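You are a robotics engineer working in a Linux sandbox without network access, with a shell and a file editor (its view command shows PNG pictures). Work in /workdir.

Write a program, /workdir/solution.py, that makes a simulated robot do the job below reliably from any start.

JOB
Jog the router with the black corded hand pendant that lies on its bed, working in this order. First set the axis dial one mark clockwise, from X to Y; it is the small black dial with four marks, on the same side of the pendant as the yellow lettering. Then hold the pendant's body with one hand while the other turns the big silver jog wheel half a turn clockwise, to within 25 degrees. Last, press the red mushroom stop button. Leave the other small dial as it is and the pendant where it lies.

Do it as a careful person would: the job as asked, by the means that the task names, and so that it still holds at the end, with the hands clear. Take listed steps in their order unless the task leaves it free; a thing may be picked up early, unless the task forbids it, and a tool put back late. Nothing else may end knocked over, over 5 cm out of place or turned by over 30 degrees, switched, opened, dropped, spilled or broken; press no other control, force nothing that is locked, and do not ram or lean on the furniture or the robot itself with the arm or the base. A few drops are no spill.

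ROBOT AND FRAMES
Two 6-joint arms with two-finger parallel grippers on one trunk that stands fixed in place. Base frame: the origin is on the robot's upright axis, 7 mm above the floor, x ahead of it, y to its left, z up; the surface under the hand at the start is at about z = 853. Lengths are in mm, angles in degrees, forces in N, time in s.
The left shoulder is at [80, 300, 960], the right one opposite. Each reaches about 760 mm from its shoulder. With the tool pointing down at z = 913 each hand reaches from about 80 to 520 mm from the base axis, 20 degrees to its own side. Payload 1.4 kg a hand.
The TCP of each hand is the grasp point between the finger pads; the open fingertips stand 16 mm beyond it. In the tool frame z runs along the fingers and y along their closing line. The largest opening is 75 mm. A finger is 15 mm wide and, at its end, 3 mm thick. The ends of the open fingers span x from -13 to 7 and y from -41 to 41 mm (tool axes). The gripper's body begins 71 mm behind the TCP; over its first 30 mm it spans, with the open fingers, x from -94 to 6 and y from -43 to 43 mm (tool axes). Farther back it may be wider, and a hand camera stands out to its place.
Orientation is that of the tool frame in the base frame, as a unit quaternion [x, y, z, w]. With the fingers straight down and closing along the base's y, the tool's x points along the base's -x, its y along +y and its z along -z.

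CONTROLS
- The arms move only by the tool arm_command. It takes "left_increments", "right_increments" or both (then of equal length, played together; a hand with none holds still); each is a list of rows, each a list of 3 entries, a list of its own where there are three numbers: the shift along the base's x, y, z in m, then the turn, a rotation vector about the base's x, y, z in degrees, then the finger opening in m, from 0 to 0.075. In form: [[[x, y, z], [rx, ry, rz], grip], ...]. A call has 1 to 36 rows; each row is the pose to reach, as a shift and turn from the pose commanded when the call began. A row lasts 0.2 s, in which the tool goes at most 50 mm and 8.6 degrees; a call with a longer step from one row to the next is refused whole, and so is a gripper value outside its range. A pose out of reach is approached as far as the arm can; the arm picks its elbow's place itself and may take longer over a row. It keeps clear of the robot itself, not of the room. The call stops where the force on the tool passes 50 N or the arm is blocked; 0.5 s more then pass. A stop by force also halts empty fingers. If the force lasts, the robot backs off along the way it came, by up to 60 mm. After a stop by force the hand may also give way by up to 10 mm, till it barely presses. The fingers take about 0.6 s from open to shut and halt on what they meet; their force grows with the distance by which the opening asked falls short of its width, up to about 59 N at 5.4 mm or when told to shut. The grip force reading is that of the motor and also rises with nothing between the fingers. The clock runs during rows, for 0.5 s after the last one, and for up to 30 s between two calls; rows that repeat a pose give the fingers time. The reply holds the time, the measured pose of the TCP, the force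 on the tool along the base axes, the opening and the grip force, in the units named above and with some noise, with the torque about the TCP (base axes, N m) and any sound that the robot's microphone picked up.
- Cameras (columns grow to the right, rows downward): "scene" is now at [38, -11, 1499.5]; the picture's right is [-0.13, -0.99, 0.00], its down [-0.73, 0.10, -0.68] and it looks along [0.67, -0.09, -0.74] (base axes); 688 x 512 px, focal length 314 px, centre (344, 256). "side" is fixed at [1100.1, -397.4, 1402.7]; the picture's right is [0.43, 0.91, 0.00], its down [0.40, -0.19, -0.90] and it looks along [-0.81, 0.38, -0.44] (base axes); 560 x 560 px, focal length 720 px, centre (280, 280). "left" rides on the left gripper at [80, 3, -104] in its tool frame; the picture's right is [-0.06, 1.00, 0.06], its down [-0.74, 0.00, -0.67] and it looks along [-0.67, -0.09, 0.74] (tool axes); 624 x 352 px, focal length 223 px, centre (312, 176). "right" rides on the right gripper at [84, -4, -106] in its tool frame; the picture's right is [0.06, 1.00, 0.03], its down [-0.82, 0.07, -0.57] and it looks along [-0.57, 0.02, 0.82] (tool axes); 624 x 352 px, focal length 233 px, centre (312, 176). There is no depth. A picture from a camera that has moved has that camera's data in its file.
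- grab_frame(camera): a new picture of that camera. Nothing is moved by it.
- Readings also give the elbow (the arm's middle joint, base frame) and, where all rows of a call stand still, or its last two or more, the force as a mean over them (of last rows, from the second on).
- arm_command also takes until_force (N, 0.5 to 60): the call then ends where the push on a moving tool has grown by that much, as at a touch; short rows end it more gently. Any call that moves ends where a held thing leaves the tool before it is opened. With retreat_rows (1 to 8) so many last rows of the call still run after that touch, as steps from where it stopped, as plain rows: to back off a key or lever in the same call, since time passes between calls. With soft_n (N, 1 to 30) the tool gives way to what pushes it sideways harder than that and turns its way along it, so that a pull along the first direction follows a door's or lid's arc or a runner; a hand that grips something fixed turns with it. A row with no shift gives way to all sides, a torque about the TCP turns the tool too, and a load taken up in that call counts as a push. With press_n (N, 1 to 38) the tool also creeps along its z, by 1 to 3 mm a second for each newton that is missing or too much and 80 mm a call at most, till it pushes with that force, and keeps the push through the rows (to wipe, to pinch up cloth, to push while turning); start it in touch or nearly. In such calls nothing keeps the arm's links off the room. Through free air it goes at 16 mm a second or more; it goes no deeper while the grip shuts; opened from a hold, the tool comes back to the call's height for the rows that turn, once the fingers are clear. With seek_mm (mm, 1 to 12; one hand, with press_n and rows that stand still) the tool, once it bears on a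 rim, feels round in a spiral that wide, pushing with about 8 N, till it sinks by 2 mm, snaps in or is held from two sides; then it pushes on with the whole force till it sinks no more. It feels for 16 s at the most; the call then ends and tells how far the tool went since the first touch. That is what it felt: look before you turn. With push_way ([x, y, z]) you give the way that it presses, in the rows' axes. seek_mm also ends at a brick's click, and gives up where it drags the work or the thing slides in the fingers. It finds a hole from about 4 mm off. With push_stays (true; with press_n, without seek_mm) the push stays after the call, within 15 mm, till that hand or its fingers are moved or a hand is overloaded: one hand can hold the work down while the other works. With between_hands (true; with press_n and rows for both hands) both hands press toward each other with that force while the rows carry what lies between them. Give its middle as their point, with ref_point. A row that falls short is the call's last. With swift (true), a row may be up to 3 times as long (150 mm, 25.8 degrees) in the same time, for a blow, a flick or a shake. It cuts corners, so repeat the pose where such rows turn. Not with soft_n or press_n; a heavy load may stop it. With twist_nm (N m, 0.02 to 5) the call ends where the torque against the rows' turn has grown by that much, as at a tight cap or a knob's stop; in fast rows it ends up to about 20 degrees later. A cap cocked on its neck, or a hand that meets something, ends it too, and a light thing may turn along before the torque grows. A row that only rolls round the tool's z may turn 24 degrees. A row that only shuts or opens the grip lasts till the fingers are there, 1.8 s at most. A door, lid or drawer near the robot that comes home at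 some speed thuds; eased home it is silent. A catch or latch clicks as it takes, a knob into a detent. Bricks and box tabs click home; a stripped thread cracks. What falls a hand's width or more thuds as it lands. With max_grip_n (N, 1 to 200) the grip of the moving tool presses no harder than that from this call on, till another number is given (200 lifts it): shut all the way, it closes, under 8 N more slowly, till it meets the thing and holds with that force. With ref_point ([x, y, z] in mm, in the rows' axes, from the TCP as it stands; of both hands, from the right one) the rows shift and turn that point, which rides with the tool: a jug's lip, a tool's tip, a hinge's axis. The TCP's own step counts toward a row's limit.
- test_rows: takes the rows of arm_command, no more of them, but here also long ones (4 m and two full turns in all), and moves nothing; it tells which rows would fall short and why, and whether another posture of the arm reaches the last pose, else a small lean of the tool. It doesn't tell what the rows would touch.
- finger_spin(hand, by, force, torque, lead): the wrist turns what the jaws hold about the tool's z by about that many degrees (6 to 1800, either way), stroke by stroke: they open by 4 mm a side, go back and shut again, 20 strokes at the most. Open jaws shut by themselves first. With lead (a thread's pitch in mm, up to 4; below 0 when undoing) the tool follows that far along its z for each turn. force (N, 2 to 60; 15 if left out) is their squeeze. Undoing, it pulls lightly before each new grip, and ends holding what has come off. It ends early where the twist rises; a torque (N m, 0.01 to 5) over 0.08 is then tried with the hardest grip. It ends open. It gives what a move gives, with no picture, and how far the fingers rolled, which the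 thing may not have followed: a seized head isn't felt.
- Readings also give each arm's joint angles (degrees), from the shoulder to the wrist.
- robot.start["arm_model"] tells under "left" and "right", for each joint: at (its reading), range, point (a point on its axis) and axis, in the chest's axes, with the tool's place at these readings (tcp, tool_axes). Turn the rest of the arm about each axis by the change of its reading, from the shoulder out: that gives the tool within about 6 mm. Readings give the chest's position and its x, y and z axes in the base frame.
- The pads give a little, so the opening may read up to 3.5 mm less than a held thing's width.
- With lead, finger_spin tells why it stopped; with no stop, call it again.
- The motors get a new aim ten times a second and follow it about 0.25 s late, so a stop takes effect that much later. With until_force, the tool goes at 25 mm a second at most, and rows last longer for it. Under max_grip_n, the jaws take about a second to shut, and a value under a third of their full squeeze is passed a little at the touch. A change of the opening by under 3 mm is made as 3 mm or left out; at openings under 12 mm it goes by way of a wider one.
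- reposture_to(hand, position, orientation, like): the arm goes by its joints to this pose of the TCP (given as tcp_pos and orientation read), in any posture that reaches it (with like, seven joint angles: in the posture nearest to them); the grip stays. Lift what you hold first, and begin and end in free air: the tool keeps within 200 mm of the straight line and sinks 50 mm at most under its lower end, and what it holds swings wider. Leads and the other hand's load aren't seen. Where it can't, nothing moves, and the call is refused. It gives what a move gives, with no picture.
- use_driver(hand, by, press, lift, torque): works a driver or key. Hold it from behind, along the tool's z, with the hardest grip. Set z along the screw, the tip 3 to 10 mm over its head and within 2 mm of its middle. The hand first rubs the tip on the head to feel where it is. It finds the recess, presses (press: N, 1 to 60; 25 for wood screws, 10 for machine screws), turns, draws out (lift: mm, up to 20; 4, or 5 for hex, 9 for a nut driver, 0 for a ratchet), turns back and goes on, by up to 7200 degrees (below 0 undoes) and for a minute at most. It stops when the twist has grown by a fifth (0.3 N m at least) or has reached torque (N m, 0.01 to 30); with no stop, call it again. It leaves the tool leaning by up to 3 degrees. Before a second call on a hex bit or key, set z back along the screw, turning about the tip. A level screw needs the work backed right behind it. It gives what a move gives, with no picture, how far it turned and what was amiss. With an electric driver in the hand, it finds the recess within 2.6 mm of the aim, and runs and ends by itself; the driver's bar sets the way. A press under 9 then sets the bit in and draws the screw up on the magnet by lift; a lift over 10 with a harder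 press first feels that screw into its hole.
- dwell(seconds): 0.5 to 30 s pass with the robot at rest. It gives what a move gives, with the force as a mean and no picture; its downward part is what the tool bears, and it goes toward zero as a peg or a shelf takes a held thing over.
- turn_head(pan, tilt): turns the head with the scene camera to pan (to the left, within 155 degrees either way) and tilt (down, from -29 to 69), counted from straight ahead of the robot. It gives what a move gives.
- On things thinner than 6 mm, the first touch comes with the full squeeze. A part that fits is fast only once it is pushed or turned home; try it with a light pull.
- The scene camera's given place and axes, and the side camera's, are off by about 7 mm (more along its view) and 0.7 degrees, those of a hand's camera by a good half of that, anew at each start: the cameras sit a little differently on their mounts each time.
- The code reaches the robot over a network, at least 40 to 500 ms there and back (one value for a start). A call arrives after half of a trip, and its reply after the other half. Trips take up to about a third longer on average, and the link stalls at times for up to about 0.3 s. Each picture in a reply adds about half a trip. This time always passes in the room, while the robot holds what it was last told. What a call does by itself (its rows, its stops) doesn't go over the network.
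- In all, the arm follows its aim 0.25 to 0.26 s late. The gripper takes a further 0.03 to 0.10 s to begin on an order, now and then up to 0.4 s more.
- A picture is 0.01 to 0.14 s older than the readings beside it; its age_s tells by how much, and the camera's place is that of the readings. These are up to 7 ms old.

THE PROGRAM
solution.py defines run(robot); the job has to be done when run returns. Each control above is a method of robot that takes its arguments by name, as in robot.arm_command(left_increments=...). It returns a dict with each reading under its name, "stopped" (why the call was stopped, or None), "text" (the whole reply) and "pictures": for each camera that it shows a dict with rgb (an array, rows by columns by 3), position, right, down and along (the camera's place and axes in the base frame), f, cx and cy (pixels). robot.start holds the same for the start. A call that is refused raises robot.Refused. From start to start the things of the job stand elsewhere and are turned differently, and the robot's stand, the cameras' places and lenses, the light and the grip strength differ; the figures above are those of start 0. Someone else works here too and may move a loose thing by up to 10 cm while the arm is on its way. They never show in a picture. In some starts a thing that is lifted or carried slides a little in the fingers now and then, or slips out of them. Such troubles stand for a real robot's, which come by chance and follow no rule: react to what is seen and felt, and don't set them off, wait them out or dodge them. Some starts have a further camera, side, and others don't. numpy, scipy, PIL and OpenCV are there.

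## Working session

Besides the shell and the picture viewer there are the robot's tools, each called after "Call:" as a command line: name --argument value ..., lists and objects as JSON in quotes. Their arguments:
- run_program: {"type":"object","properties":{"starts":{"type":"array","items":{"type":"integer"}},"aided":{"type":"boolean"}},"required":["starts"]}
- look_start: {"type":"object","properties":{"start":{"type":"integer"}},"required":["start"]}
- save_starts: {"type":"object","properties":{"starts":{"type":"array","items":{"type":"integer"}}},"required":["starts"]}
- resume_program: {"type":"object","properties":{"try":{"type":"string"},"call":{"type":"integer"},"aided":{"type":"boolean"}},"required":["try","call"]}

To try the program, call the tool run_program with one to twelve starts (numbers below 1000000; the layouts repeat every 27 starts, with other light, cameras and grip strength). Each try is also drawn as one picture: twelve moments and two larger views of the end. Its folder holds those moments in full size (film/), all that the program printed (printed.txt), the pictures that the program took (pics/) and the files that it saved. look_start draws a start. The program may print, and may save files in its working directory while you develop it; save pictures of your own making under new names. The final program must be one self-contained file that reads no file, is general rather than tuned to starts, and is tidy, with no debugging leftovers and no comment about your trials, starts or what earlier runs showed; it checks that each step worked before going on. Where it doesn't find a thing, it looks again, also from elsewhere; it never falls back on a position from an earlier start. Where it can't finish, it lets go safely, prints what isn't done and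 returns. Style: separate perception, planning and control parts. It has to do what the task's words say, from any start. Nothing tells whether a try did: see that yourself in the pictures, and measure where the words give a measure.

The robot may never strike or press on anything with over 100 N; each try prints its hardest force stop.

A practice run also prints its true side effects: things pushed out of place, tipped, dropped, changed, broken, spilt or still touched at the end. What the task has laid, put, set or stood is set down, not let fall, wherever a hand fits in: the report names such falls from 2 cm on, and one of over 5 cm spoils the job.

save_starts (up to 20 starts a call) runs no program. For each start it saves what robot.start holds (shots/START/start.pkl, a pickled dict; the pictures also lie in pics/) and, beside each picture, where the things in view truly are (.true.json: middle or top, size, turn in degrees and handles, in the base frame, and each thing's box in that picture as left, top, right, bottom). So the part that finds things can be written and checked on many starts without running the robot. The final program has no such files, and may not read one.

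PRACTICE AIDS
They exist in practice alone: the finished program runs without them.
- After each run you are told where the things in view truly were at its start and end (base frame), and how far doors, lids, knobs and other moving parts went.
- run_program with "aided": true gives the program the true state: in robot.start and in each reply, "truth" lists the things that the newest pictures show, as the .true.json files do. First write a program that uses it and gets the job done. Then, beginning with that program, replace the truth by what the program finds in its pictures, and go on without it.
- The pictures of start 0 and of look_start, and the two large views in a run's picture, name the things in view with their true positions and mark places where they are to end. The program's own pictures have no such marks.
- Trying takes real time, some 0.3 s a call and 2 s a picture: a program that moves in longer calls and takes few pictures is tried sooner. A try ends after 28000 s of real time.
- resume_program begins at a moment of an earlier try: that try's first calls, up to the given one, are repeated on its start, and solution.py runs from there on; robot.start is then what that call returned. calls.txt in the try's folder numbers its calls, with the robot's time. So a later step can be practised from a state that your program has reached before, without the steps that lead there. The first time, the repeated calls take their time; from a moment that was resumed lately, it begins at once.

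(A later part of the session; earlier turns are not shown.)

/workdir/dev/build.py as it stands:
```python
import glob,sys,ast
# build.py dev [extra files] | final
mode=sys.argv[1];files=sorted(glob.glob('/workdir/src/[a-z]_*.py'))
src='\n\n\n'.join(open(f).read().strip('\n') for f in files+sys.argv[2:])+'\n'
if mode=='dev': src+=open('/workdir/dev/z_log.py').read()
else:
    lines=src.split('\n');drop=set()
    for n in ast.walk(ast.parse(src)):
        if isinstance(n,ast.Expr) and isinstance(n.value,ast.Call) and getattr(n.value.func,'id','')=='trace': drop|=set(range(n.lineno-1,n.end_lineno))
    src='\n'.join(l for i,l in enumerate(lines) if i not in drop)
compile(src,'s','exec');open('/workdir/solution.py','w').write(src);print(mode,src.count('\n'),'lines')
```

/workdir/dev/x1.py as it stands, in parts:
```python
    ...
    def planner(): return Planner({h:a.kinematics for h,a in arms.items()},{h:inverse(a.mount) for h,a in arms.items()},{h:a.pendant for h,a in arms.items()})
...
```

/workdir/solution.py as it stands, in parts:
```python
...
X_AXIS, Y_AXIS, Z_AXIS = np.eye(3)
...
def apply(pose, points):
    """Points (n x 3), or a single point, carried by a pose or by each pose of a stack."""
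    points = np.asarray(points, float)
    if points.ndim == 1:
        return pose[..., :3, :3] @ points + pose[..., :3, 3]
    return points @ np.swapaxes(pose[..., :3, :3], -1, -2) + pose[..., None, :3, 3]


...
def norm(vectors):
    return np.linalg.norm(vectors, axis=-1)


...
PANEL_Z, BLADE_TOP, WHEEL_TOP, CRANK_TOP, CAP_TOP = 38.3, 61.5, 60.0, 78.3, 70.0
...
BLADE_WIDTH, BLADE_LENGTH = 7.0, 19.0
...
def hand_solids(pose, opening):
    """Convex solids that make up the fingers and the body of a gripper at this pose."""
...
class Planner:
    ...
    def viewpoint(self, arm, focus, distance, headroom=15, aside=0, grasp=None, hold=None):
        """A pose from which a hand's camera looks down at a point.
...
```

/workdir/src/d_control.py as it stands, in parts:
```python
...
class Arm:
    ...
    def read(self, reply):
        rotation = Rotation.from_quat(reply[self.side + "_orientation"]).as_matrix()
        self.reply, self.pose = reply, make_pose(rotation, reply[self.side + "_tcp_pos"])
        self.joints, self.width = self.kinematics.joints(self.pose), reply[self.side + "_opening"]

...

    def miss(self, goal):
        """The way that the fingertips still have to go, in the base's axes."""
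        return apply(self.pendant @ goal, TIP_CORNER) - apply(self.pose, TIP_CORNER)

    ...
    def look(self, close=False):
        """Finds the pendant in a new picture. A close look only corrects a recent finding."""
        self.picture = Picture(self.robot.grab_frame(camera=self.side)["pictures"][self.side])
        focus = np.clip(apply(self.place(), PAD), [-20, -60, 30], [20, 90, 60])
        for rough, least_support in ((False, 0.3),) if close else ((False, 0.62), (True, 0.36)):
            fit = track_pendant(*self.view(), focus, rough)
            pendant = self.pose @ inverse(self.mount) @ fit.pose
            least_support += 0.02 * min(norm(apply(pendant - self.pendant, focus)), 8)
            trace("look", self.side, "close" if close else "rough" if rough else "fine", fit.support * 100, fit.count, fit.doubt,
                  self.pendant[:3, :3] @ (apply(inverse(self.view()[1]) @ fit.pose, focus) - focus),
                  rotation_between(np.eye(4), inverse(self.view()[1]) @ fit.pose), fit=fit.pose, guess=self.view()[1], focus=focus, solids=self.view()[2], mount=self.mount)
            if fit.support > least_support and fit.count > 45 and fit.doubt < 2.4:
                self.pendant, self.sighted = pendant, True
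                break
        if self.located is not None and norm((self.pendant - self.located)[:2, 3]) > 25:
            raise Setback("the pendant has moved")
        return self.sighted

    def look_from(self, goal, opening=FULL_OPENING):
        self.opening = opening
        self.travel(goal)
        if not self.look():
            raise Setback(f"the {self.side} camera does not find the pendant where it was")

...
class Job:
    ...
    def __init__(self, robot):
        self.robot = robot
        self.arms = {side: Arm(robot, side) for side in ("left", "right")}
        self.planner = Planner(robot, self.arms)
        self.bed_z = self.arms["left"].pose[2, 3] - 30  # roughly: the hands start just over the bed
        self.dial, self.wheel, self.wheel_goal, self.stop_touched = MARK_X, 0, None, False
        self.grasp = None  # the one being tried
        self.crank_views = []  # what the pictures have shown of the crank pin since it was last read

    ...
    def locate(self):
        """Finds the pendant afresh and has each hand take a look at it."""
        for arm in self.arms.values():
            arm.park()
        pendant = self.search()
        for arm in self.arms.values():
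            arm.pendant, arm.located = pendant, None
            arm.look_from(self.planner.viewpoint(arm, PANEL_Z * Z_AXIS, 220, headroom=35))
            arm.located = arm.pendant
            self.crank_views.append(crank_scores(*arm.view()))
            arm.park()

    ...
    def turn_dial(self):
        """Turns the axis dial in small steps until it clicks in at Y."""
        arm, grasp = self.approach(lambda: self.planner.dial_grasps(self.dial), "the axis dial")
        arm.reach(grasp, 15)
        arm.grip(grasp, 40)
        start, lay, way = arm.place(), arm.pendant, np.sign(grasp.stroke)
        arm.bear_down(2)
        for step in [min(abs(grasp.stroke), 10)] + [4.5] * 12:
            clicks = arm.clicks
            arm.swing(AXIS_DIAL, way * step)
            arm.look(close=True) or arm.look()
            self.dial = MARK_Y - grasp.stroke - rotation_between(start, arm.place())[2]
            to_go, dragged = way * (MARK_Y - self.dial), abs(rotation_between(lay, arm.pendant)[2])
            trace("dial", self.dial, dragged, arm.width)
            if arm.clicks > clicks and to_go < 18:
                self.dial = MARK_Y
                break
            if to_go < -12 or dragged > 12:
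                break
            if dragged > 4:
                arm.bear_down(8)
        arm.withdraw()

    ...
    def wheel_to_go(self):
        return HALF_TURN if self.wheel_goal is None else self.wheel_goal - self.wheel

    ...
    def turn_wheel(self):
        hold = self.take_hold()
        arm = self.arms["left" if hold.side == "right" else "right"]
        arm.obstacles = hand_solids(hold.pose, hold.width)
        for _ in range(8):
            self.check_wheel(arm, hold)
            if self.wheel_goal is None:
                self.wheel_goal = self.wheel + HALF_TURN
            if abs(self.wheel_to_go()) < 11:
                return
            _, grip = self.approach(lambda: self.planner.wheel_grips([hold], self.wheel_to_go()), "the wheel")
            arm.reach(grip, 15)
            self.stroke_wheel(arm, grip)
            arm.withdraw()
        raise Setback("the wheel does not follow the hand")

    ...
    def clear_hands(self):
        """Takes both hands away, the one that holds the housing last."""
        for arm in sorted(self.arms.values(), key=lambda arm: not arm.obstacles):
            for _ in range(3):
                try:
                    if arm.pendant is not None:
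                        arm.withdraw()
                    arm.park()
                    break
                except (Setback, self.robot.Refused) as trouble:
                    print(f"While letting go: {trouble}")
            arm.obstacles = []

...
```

```bash
cd /workdir && cat src/c_planning.py; cat dev/z_log.py
```

```text
# ======================================================================================
# Planning
# ======================================================================================


class Setback(Exception):
    """A step did not work; it may be tried again after a fresh look."""


class Kinematics:
    """Closed-form kinematics of one arm.

    Its joints: heading, upper arm from upright, elbow bend, wrist pitch, wrist yaw, roll.
    """
    LOW = np.array([-100, -30, 12, -65, -80, -112])
    HIGH = np.array([100, 105, 150, 97, 80, 112])

    def __init__(self, start, side):
        model = start["arm_model"][side]
        chest = make_pose(np.transpose(start["chest axes"]), start["chest position"])
        base, shoulder, _, elbow, pitch, yaw, roll = apply(chest, model["point"])
        tool = chest @ make_pose(np.transpose(model["tool_axes"]), model["tcp"])
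        wrist = roll + tool[:3, 2] * ((yaw - roll) @ tool[:3, 2])
        self.origin = np.append(base[:2], shoulder[2])
        self.offset = norm(shoulder - self.origin)
        self.links = norm(np.diff([shoulder, elbow, pitch, wrist], axis=0))
        self.wrist = apply(inverse(tool), wrist)

    def joints(self, tool):
        """Joint angles for tool poses; out of reach, the elbow comes out straight."""
        upper, fore, last = self.links
        wrist = apply(tool, self.wrist) - self.origin
        bearing = heading(wrist)
        axes = turn(Z_AXIS, -bearing) @ tool
        slope = np.arctan2(axes[..., 0, 2], axes[..., 2, 2]) % (2 * np.pi)
        yaw = -np.arcsin(np.clip(axes[..., 1, 2], -1, 1))
        roll = np.arctan2(axes[..., 1, 0], axes[..., 1, 1])
        out = norm(wrist[..., :2]) - self.offset - last * np.sin(slope)
        up = wrist[..., 2] - last * np.cos(slope)
        cosine = (out ** 2 + up ** 2 - upper ** 2 - fore ** 2) / (2 * upper * fore)
        bend = np.arccos(np.clip(cosine, -1, 1))
        lean = np.arctan2(out, up) - np.arctan2(fore * np.sin(bend), upper + fore * np.cos(bend))
        return np.stack([bearing, *np.degrees([lean, bend, slope - lean - bend, yaw, roll])], -1)

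    def skeleton(self, joints):
        """The places of the elbow, the wrist's pitch joint and its yaw joint."""
        slopes = np.radians(np.cumsum(joints[..., 1:4], -1))
        out = self.offset + np.cumsum(self.links * np.sin(slopes), -1)
        up = np.cumsum(self.links * np.cos(slopes), -1)
        bearing = np.radians(joints[..., :1])
        return self.origin + np.stack([out * np.cos(bearing), out * np.sin(bearing), up], -1)

    def tool(self, joints):
        axes = (turn(Z_AXIS, joints[..., 0]) @ turn(Y_AXIS, joints[..., 1:4].sum(-1))
                @ turn(X_AXIS, joints[..., 4]) @ turn(Z_AXIS, joints[..., 5]))
        return shift(self.skeleton(joints)[..., 2, :]) @ axes @ shift(-self.wrist)

    def tip_slopes(self, joints):
        """How far the fingertips move for a degree of each joint."""
        tips = apply(self.tool(joints + 0.1 * np.eye(7, 6)), TIP_CORNER)
        return (tips[:6] - tips[6]) / 0.1

    def levers(self, joints):
        """The torque in each joint for each newton with which the fingertips press down."""
        return -np.degrees(self.tip_slopes(joints)[:, 2])

    def raised(self, tool, height):
        """The pose to which the shoulder alone raises this one."""
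        out = (tool[:3, 3] - self.origin) * [1, 1, 0]
        return turn(np.cross(unit(out), Z_AXIS), np.degrees(height / norm(out)),
                    self.origin + self.offset * unit(out)) @ tool

    def strain(self, tool, leeway=0):
        """A cost that grows toward a straight elbow or a joint's end, and is infinite there."""
        joints = self.joints(tool)
        room = np.minimum(joints - self.LOW, self.HIGH - joints) + leeway
        tight = np.clip(1 - room / [10, 10, 38, 10, 15, 10], 0, None) ** 2
        return np.where(room.min(-1) < 0, np.inf, tight @ [3, 3, 10, 3, 3, 3])


def make_rows(start, poses, opening):
    """The rows of a command that takes a hand from a start through poses."""
    return [[((pose - start)[:3, 3] / 1000).tolist(), rotation_between(start, pose).tolist(), opening / 1000]
            for pose in poses]


def finger_points(opening):
    """Points on the faces of both fingers, in the tool frame."""
    points = []
    for z in (15.5, 12, 8, 4, 0, -5, -10, -16, -23, -31, -40, -50):
        least_x, thickness = finger_section(z)
        edge_x = FINGER_EDGE_X - 1.5 * (z > 15)
        points.append(grid(np.linspace(least_x, edge_x, 4 if z > 0 else 6),
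                           opening / 2 + np.array([0, thickness]), [z]))
    points = np.vstack(points)
    return np.vstack([points, points * [1, -1, 1]])


def hand_spheres(opening, camera):
    """Spheres (x, y, z, radius) that cover the gripper's body, its wrist and its camera."""
    side = opening / 2 + 14
    bracket = np.linspace([-15, 0, -120], camera + [5, 0, -8], 7)
    return np.vstack([grid(np.linspace(-80, -6, 5), [-side, side], [-58], [15]),
                      grid(np.linspace(-78, -10, 4), [-27, 0, 27], [-80], [18]),
                      grid([-44], [0], [-110, -140, -170], [33]),
                      np.c_[bracket, [6, 6, 6, 6, 6, 6, 17]]])


def column_distance(outside, points, top):
    """Signed distance to an upright column, given the distance to its outline."""
    above = points[..., 2] - top
    return (np.hypot(np.maximum(outside, 0), np.maximum(above, 0))
            + np.minimum(np.maximum(outside, above), 0))


def outside_box(points, centre, half_x, half_y, corner=0.0):
    x = np.abs(points[..., 0] - centre[0]) - half_x + corner
    y = np.abs(points[..., 1] - centre[1]) - half_y + corner
    return np.hypot(np.maximum(x, 0), np.maximum(y, 0)) + np.minimum(np.maximum(x, y), 0) - corner


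def pendant_distance(points, ignore=()):
    """Distance from points in the pendant's frame to the bed and to the pendant's parts.

    Each part counts as solid down to the bed, so whatever is clear can also be lifted clear.
    """
    def radial(centre):
        return np.hypot(points[..., 0] - centre[0], points[..., 1] - centre[1])

    wheel = radial(WHEEL)
    loop = np.abs(outside_box(points, (0, LOOP_Y / 2), LOOP_X, LOOP_Y / 2, LOOP_BEND))
    parts = {
        "body": (outside_box(points, (0, 0), BODY_WIDTH / 2, BODY_LENGTH / 2, 4), PANEL_Z),
        "loop": (loop - LOOP_RADIUS, LOOP_Z + LOOP_RADIUS),
        "gland": (outside_box(points, (0, -100), 7, 20), 24),
        "skirt": (wheel - SKIRT_RADIUS, 45),
        "rim": (wheel - RIM_RADIUS, WHEEL_TOP),
        "crank": (wheel - CRANK_ARM - CRANK_RADIUS, CRANK_TOP),
        "axis dial": (radial(AXIS_DIAL) - 10, BLADE_TOP),
        "step dial": (outside_box(points, STEP_DIAL, 6, 10, 4), BLADE_TOP),
        "stop": (radial(STOP_BUTTON) - CAP_RADIUS, CAP_TOP)}
    distance = points[..., 2]
    for name, (outside, top) in parts.items():
        if name not in ignore:
            distance = np.minimum(distance, column_distance(outside, points, top))
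    return distance


def shortfall(value, least, ample):
    """A cost: 0 where a value is ample, 1 at the least that will do, infinite below that."""
    return np.where(value < least, np.inf, np.clip((ample - value) / (ample - least), 0, 1) ** 2)


def hand_poses(place, bearing, tilt, lean=0, point=PAD):
    """Tool poses that put a point of the tool at a place.

    The fingers point down, tilted toward the bearing; their closing line leans from the level.
    """
    return (shift(place) @ turn(Z_AXIS, bearing) @ turn(X_AXIS, lean)
            @ turn(Y_AXIS, 180 - np.asarray(tilt)) @ shift(np.negative(point)))


def tip_height(poses):
    return apply(poses, TIP_CORNER)[..., 2] - TIP_RADIUS


def pinch_poses(place, height, bearing, tilt, lean=0):
    """Tool poses with the pads over a place and the fingertips at a height."""
    poses = hand_poses(place, bearing, tilt, lean)
    return shift(np.multiply.outer(height - tip_height(poses), Z_AXIS)) @ poses


# A pose of one hand in the pendant's frame, the opening to come with and the width that the
# fingers meet. With no width, the fingertips bear on top instead. A grasp that turns a control
# also has the angle of its stroke and the hold of the other hand, if any, that goes with it.
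Grasp = namedtuple("Grasp", "cost side pose opening width stroke hold", defaults=(0, None))
TILTS = np.arange(0, 73, 4.0)


class Planner:
    """Chooses hands and grasps that are within reach and clear of the other controls."""

    def __init__(self, robot, arms):
        self.robot, self.arms, self.failures = robot, arms, []

    def ranked(self, grasps):
        """The grasps from best to worst; a kind that has failed in this run counts for less."""
        kinds = [(grasp.side, grasp.width) for grasp in self.failures]
        grasps = [grasp._replace(cost=grasp.cost + 3 * kinds.count((grasp.side, grasp.width)) ** 3) for grasp in grasps]
        return sorted(grasps, key=lambda grasp: grasp.cost)

    def rate(self, arm, poses, opening, target=(), gap=None):
        """The cost of hand poses; the fingers need to keep only gap from the target's parts."""
        cost = arm.kinematics.strain(arm.pendant @ poses) + 1.5 * (1 + poses[:, 2, 2])
        spheres = hand_spheres(opening, arm.camera)
        good = np.isfinite(cost)
        room = pendant_distance(apply(poses[good], spheres[:, :3])) - spheres[:, 3]
        cost[good] += 4 * shortfall(room.min(-1), 2, 20)
        good = np.isfinite(cost)
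        fingers = apply(poses[good], finger_points(opening)).astype(np.float32)
        cost[good] += 4 * shortfall(pendant_distance(fingers, target).min(-1), 2.5, 9)
        if gap is not None:
            cost[good] += 2 * shortfall(pendant_distance(fingers).min(-1), gap, gap + 2)
        return cost

    def outline(self, arm, poses, opening):
        """Centres, for each pose, and radii of spheres around a hand and its forearm."""
        fingers = grid([0], [-opening / 2 - 4, opening / 2 + 4], [5, -15, -35], [12])
        webs = grid([-28], [-opening / 2 - 4, opening / 2 + 4], [-32], [18])
        spheres = np.vstack([hand_spheres(opening, arm.camera), fingers, webs])
        blend = np.vstack([np.linspace([1, 0, 0], [0, 1, 0], 5), [0, 0, 1]])
        links = blend @ arm.kinematics.skeleton(arm.kinematics.joints(arm.pendant @ poses))
        return (np.concatenate([apply(poses, spheres[:, :3]), apply(inverse(arm.pendant), links)], -2),
                np.r_[spheres[:, 3], 62, 62, 62, 62, 55, 66])

    def crowding(self, outline, hold):
        """The cost, for each pose of an outline, of coming near the hand that has this hold."""
        centres, radii = outline
        held, held_radii = self.outline(self.arms[hold.side], hold.pose, hold.width)
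        room = (cdist(centres.reshape(-1, 3), held) - held_radii).min(-1).reshape(centres.shape[:2]) - radii
        return 4 * shortfall(room.min(-1), 8, 35)

    def allowed(self, arm, poses, hold):
        """Whether the robot's own guard lets a hand pass through these poses, with some room to spare."""
        if hold is None:
            return True
        holder = self.arms[hold.side]
        stations = np.vstack([arm.joints, arm.kinematics.joints(arm.pendant @ poses)])
        way = np.vstack([np.linspace(*leg, 5)[1:] for leg in zip(stations[[0, *range(len(poses))]], stations)])
        nearer = shift(8 * unit(arm.kinematics.origin - holder.kinematics.origin)) @ holder.pendant @ hold.pose
        shares = np.minimum(np.arange(1, len(way) + 1) / 4, 1)
        held = holder.joints + np.outer(shares, holder.kinematics.joints(nearer) - holder.joints)
        rows = {mover.side + "_increments": make_rows(mover.pose, mover.kinematics.tool(joints), mover.opening)
                for mover, joints in ((arm, way), (holder, held))}
        return "other arm" not in self.robot.test_rows(**rows)["text"]

    def permitted(self, grips):
        """Those grips on the wheel that the robot allows through their whole stroke, one by one."""
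        for grip in grips:
            sweep = turn(Z_AXIS, np.linspace(0, -grip.stroke, 3), WHEEL) @ grip.pose
            if self.allowed(self.arms[grip.side], np.vstack([shift(40 * Z_AXIS) @ sweep[::-1], sweep]), grip.hold):
                trace("CHOOSE", grip.cost, grips[0].cost, grip.hold.width, grip.stroke)
                yield grip

    def possible(self, poses, extra, opening, width, target, gap=None, sweep=(np.eye(4),)):
        """The grasps at these poses that either hand can keep through a sweep of moves."""
        grasps = []
        for side, arm in self.arms.items():
            cost = np.zeros(len(poses))
            for move in sweep:
                good = np.isfinite(cost)
                cost[good] = np.maximum(cost[good], self.rate(arm, move @ poses[good], opening, target, gap))
            cost += extra
            grasps += [Grasp(cost[i], side, poses[i], opening, width) for i in np.flatnonzero(np.isfinite(cost))]
        return grasps

    def blindness(self, arm, poses, focus, hold):
        """The cost of what a camera misses from these poses, past its picture's edge or behind a hold."""
        marks = np.vstack([focus, grid((-30, 30), (-80, -30, 30, 80), (0, PANEL_Z))])
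        seen = apply(arm.mount @ inverse(poses), marks)
        missed = (np.abs(seen[..., :2]) * arm.picture.focal > 0.9 * arm.picture.centre * seen[..., 2:]).any(-1)
        cost = 2 * shortfall(-np.abs(seen[:, 0, 1] / seen[:, 0, 2] + 0.2), -0.3, -0.05)
        if hold:
            centres, radii = self.outline(self.arms[hold.side], hold.pose, hold.width)
            rays, offsets = apply(poses, arm.camera)[:, None] - marks, centres - marks[:, None]
            along = np.clip(np.einsum("pmi,msi->pms", unit(rays), offsets), 0, norm(rays)[..., None])
            room = (norm(offsets - along[..., None] * unit(rays)[:, :, None]) - radii).min(-1)
            missed |= room < 0
            cost += 4 * shortfall(room[:, 0], 15, 35)
        return cost + 8 * shortfall(1 - missed.mean(1), 0.2, 0.9)

    def viewpoint(self, arm, focus, distance, headroom=15, aside=0, grasp=None, hold=None):
        """A pose from which a hand's camera looks down at a point.

        It lies aside of the arm's own direction by an angle, or else on the way to a grasp.
        """
        way = heading(focus - apply(inverse(arm.pendant), arm.kinematics.origin)) + aside
        if grasp:
            way = heading(grasp.pose[:3, 1]) - 90
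        veer, tilt, slope, scale = grid(range(-60, 61, 15), TILTS, range(16, 61, 4), (1, 1.15, 1.3, 1.5, 1.8)).T
        rays = apply(turn(Z_AXIS, way + veer) @ turn(Y_AXIS, slope), X_AXIS)
        poses = hand_poses(focus - rays * (scale * distance)[:, None], way + veer, tilt, 0, arm.camera)
        cost = (arm.kinematics.strain(arm.pendant @ poses) + 6 * np.log(scale) - slope / 10 + (veer / 12) ** 2
                + shortfall(tip_height(poses) - CRANK_TOP, headroom, headroom + 5))
        if grasp:
            cost += (norm(rotation_between(grasp.pose, poses)) / 12) ** 2
        good = np.isfinite(cost)
        cost[good] += self.blindness(arm, poses[good], focus, hold)
        if hold:
            good = np.isfinite(cost)
            cost[good] += self.crowding(self.outline(arm, poses[good], FULL_OPENING), hold)
        for index in np.argsort(cost)[np.arange(25) ** 2]:
            if np.isfinite(cost[index]) and self.allowed(arm, poses[[index]], hold):
                trace("VIEW", cost[index], veer[index], tilt[index], slope[index], scale[index], self.blindness(arm, poses[[index]], focus, hold))
                return poses[index]
        raise Setback(f"the {arm.side} hand has no place to look from")

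    def dial_grasps(self, setting):
        """Pinches of the axis dial's blade that can turn it to Y.

        Pinched by its faces, the blade lines up with a hand that is some way ahead of it. Pinched
        by its ends, it stays as it is.
        """
        way, grasps = np.sign(MARK_Y - setting), []
        kinds = [(BLADE_WIDTH, 90, ahead, ahead, (ahead / 10) ** 2) for ahead in (0, 6, 12)]
        kinds += [(BLADE_LENGTH, 0, ahead, 0, 1 + (ahead / 16) ** 2 + max(ahead - 20, 0) / 2) for ahead in range(-25, 31, 5)]
        for width, facing, ahead, gain, handicap in kinds:
            stroke = abs(MARK_Y - setting) - gain
            bearing, tilt, lean = grid((facing, facing + 180), TILTS, range(-24, 25, 6)).T
            drop = (width / 2 + 1) * np.abs(np.sin(np.radians(lean)))
            poses = pinch_poses(AXIS_DIAL, 51.5 + drop, bearing - setting - way * ahead, tilt, lean)
            sweep = turn(Z_AXIS, np.linspace(0, -way * (stroke + 3), 3), AXIS_DIAL)
            found = self.possible(poses, handicap + drop ** 2, width + 15 + gain / 4, width, ["axis dial"], None, sweep)
            grasps += [grasp._replace(stroke=way * stroke) for grasp in found if stroke > 0]
        return self.ranked(grasps)

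    def hold_grasps(self):
        """Holds on the housing: across its width, by its moulded end loop, or from above."""
        y, z, bearing, tilt = grid((52, 60, 68), (19, 22), (90, -90), TILTS).T
        poses = pinch_poses(np.outer(y, Y_AXIS), z, bearing, tilt)
        grasps = self.possible(poses, (z - 19) / 6, FULL_OPENING, BODY_WIDTH, ["body"], 0)

        bearing, skew, tilt, lean = grid((90, -90), range(-15, 16, 5), TILTS, (-6, 0, 6)).T
        poses = pinch_poses((0, 98, 0), 20, bearing + skew, tilt, lean)
        extra = 5 + (skew / 10) ** 2 + (lean / 8) ** 2
        grasps += self.possible(poses, extra, 62, 2 * (LOOP_X + LOOP_RADIUS), ["loop", "body"], 2.5)

        flip, back, skew, tilt, lean = grid((1, -1), (0, 180), (-10, 0, 10), TILTS[2:16], range(-20, 21, 10)).T
        for x, y, way in ((0, LOOP_Y, 0), (5, LOOP_Y, 0), (10, 105.7, -20), (13, 104.5, -35), (LOOP_X, 95, -90)):
            places = np.c_[flip * x, y + 0 * flip, LOOP_Z + 0 * flip]
            poses = hand_poses(places, flip * way + back + skew, tilt, lean, (2, 0, 11.5))
            extra = 6 + 2 * (way != 0) + (skew / 10) ** 2 + (lean / 20) ** 2
            grasps += self.possible(poses, extra, 19, 2 * LOOP_RADIUS, ["loop", "body"], 0.5)

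        bearing, tilt = grid(range(0, 360, 10), TILTS).T
        for x, y in product((-27, 27), (-76, -10, 40, 50, 75)):
            poses = hand_poses((x, y, PANEL_Z + TIP_RADIUS), bearing, tilt, 0, TIP_CORNER)
            grasps += self.possible(poses, 20, 0, 0, ["body"])
        return self.ranked(grasps)

    def wheel_grips(self, holds, angle):
        """Pinches of the wheel's rim that turn it toward an angle beside one of these holds."""
        step, width = 5, 2 * RIM_RADIUS
        bearings = -np.sign(angle) * np.arange(0, 360, step)
        rise, beyond, tilt, bearing = grid((0, 2.5), (2.5, 0), np.r_[TILTS[:15], 60:73:2], bearings).T
        poses = pinch_poses(WHEEL + apply(turn(Z_AXIS, bearing), X_AXIS) * beyond[:, None], 51.5 + rise, bearing, tilt)
        grips = []
        for side, arm in self.arms.items():
            others = distinct([hold for hold in holds if hold.side != side], 8)
            if not others:
                continue
            alone = self.rate(arm, poses, width + 22, ["rim", "skirt"]) + (rise - beyond) / 1.5
            good = np.isfinite(alone)
            outline = self.outline(arm, poses[good], width + 22)
            for hold in others:
                cost = alone.copy()
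                cost[good] += self.crowding(outline, hold)
                cost = worst = cost.reshape(-1, len(bearings))
                for steps in range(1, 13):
                    worst = np.maximum(worst, np.roll(cost, -steps, 1))
                    if steps in (3, 4, 6, 9, 12) and np.isfinite(worst.min()):
                        total = hold.cost + worst.min() + 0.4 * max(abs(angle) / (steps * step), 1)
                        grips.append(Grasp(total, side, poses[worst.argmin()], width + 22, width,
                                           np.sign(angle) * steps * step, hold))
        return self.permitted(self.ranked(grips))

    def stop_pushes(self):
        """Poses just over the stop button's domed cap, with the fingertips astride its middle."""
        bearing, tilt = grid(range(0, 360, 5), TILTS).T
        poses = hand_poses(STOP_BUTTON + [0, 0, CAP_TOP + TIP_RADIUS + 3], bearing, tilt, 0, TIP_CORNER)
        pushes = self.possible(poses, tilt / 15, 12, 0, ["stop"], None, shift(grid([0], [0], (-10, 0))))
        yaws = [self.arms[push.side].kinematics.joints(self.arms[push.side].pendant @ push.pose)[4] for push in pushes]
        return self.ranked([push._replace(cost=push.cost + abs(yaw) / 15) for push, yaw in zip(pushes, yaws)])


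def distinct(grasps, count):
    """Of each width, the first few of these grasps that differ markedly from each other."""
    kept = []
    for grasp in grasps:
        alike = [other.pose for other in kept if other.width == grasp.width]
        if len(alike) < count and all((np.abs(grasp.pose - pose) > [0.2, 0.2, 0.2, 9]).any() for pose in alike):
            kept.append(grasp)
    return kept


def similar(grasps, first):
    """Those grasps that the same hand reaches from much the same side as the first."""
    return (grasp for grasp in grasps if (grasp.side, grasp.width) == (first.side, first.width)
            and (np.abs(grasp.pose - first.pose) < [0.5, 0.5, 0.5, 30]).all())


def best(grasps, what):
    grasp = next(iter(grasps), None)
    if grasp is None:
        raise Setback(f"no hand can reach {what}")
    return grasp


# ---- development only ----
import pickle as _pickle, traceback as _tb
_LOG = []
def trace(*a, **k):
    def f(x):
        if isinstance(x, (float, np.floating)): return '%.1f' % x
        if isinstance(x, np.ndarray): return '[' + ' '.join('%.1f' % v for v in x.ravel()) + ']'
        return str(x)
    _LOG.append(('trace', k, ' '.join(map(f, a))))
def _slim(r):
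    r = dict(r)
    r['pictures'] = {c: {k: v for k, v in p.items() if k != 'rgb'} for c, p in r.get('pictures', {}).items()}
    return r
class _Spy:
    def __init__(s, robot):
        s.robot = robot; s.Refused = robot.Refused; s.start = robot.start; _LOG.append(('start', {}, _slim(robot.start)))
    def __getattr__(s, name):
        def call(**k):
            r = getattr(s.robot, name)(**k); _LOG.append((name, k, _slim(r))); return r
        return call
_run = run
def run(robot):
    try: _run(_Spy(robot))
    except Exception: print(_tb.format_exc()[-700:]); trace(_tb.format_exc()[-700:])
    finally: _pickle.dump(_LOG, open('log.pkl', 'wb'))
```

```bash
cd /workdir && cp -r src src_015 && python3 - <<'E'
p='src/d_control.py';s=open(p).read()
old='''            arm.pendant, arm.located = pendant, None
            arm.look_from(self.planner.viewpoint(arm, PANEL_Z * Z_AXIS, 220, headroom=35))
            arm.located = arm.pendant
'''
new='''            before, arm.pendant, arm.located = arm.located, pendant, None
            arm.look_from(self.planner.viewpoint(arm, PANEL_Z * Z_AXIS, 220, headroom=35))
            if arm.displaced(before):
                self.planner.failures.clear()
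            arm.located = arm.pendant
'''
assert old in s; s=s.replace(old,new)
old='''        if self.located is not None and norm((self.pendant - self.located)[:2, 3]) > 25:
'''
new='''        if self.displaced(self.located):
'''
assert old in s; s=s.replace(old,new)
old='''    def miss(self, goal):
'''
new='''    def displaced(self, earlier):
        """Whether the pendant lies well away from where it was found earlier, if it was."""
        return earlier is not None and norm((self.pendant - earlier)[:2, 3]) > 25

    def miss(self, goal):
'''
assert old in s; s=s.replace(old,new)
s=s.replace("if abs(self.wheel_to_go()) < 11:","if abs(self.wheel_to_go()) < 9:")
s=s.replace("except (Setback, self.robot.Refused) as trouble:","except self.troubles as trouble:")
old='''        self.robot = robot
        self.arms = {side'''
new='''        self.robot, self.troubles = robot, (Setback, robot.Refused, np.linalg.LinAlgError)
        self.arms = {side'''
assert old in s; s=s.replace(old,new)
open(p,'w').write(s)
E
python3 dev/build.py final; grep -n "trace(" solution.py; awk 'length>120{print FILENAME": "FNR": "length": "$0}' solution.py; python3 -m pyflakes solution.py 2>&1 | head
python3 - <<'E'
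import ast,re,collections
s=open('/workdir/solution.py').read()
t=ast.parse(s)
names=set()
for n in ast.walk(t):
    if isinstance(n,(ast.FunctionDef,ast.ClassDef)): names.add(n.name)
    if isinstance(n,ast.Name) and isinstance(n.ctx,ast.Store): names.add(n.id)
    if isinstance(n,ast.Attribute) and isinstance(n.ctx,ast.Store): names.add(n.attr)
    if isinstance(n,ast.arg): names.add(n.arg)
c=collections.Counter(re.findall(r'\w+',s))
print([n for n in names if c[n]<2])
# unused locals
for f in ast.walk(t):
    if isinstance(f,ast.FunctionDef):
        st={n.id for n in ast.walk(f) if isinstance(n,ast.Name) and isinstance(n.ctx,ast.Store)}|{a.arg for a in f.args.args}
        ld={n.id for n in ast.walk(f) if isinstance(n,ast.Name) and isinstance(n.ctx,ast.Load)}
        if st-ld-{'_','self'}: print(f.name,st-ld)
E
```

```text
final 1318 lines
357:    return Fit(pose, agree @ edge_weights(edges), agree.sum(), np.sqrt(np.trace(covariance[3:, 3:])))
solution.py: 787: 125:         kinds += [(BLADE_LENGTH, 0, ahead, 0, 1 + (ahead / 16) ** 2 + max(ahead - 20, 0) / 2) for ahead in range(-25, 31, 5)]
solution.py: 1041: 121:         return self.picture, pose, hand_solids(self.mount, self.width) + [apply(pose, solid) for solid in self.obstacles]
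python3.13: No module named pyflakes
[]
```

```bash
cd /workdir && python3 - <<'E'
p='src/d_control.py';s=open(p).read()
old='''        return self.picture, pose, hand_solids(self.mount, self.width) + [apply(pose, solid) for solid in self.obstacles]
'''
new='''        solids = hand_solids(self.mount, self.width) + [apply(pose, solid) for solid in self.obstacles]
        return self.picture, pose, solids
'''
assert old in s; s=s.replace(old,new)
old='''            arm.look(close=True) or arm.look()
'''
new='''            if not arm.look(close=True):
                arm.look()
'''
assert old in s; s=s.replace(old,new)
open(p,'w').write(s)
p='src/c_planning.py';s=open(p).read()
old='''        kinds += [(BLADE_LENGTH, 0, ahead, 0, 1 + (ahead / 16) ** 2 + max(ahead - 20, 0) / 2) for ahead in range(-25, 31, 5)]
'''
new='''        kinds += [(BLADE_LENGTH, 0, ahead, 0, 1 + (ahead / 16) ** 2 + max(ahead - 20, 0) / 2)
                  for ahead in range(-25, 31, 5)]
'''
assert old in s; s=s.replace(old,new)
open(p,'w').write(s)
E
python3 dev/build.py final; awk 'length>120' solution.py; grep -n -i -E "start [0-9]|trial|debug|layout|pickle|open\(" solution.py; tail -15 solution.py
```

```text
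final 1321 lines
            finally:
                self.clear_hands()
        return False


def run(robot):
    job = Job(robot)
    steps = [(job.set_dial, "axis dial to Y"), (job.turn_wheel, "half turn of the wheel"),
             (job.set_dial, "last check of the axis dial"), (job.press_stop, "stop button")]
    for index, (step, _) in enumerate(steps):
        if not job.attempt(step):
            print("Not done: " + ", ".join(name for _, name in steps[index:]))
            return
    turned = HALF_TURN + job.wheel - job.wheel_goal
    print(f"Done: axis dial at Y, wheel turned by {turned:.0f} degrees, stop button pressed.")
```

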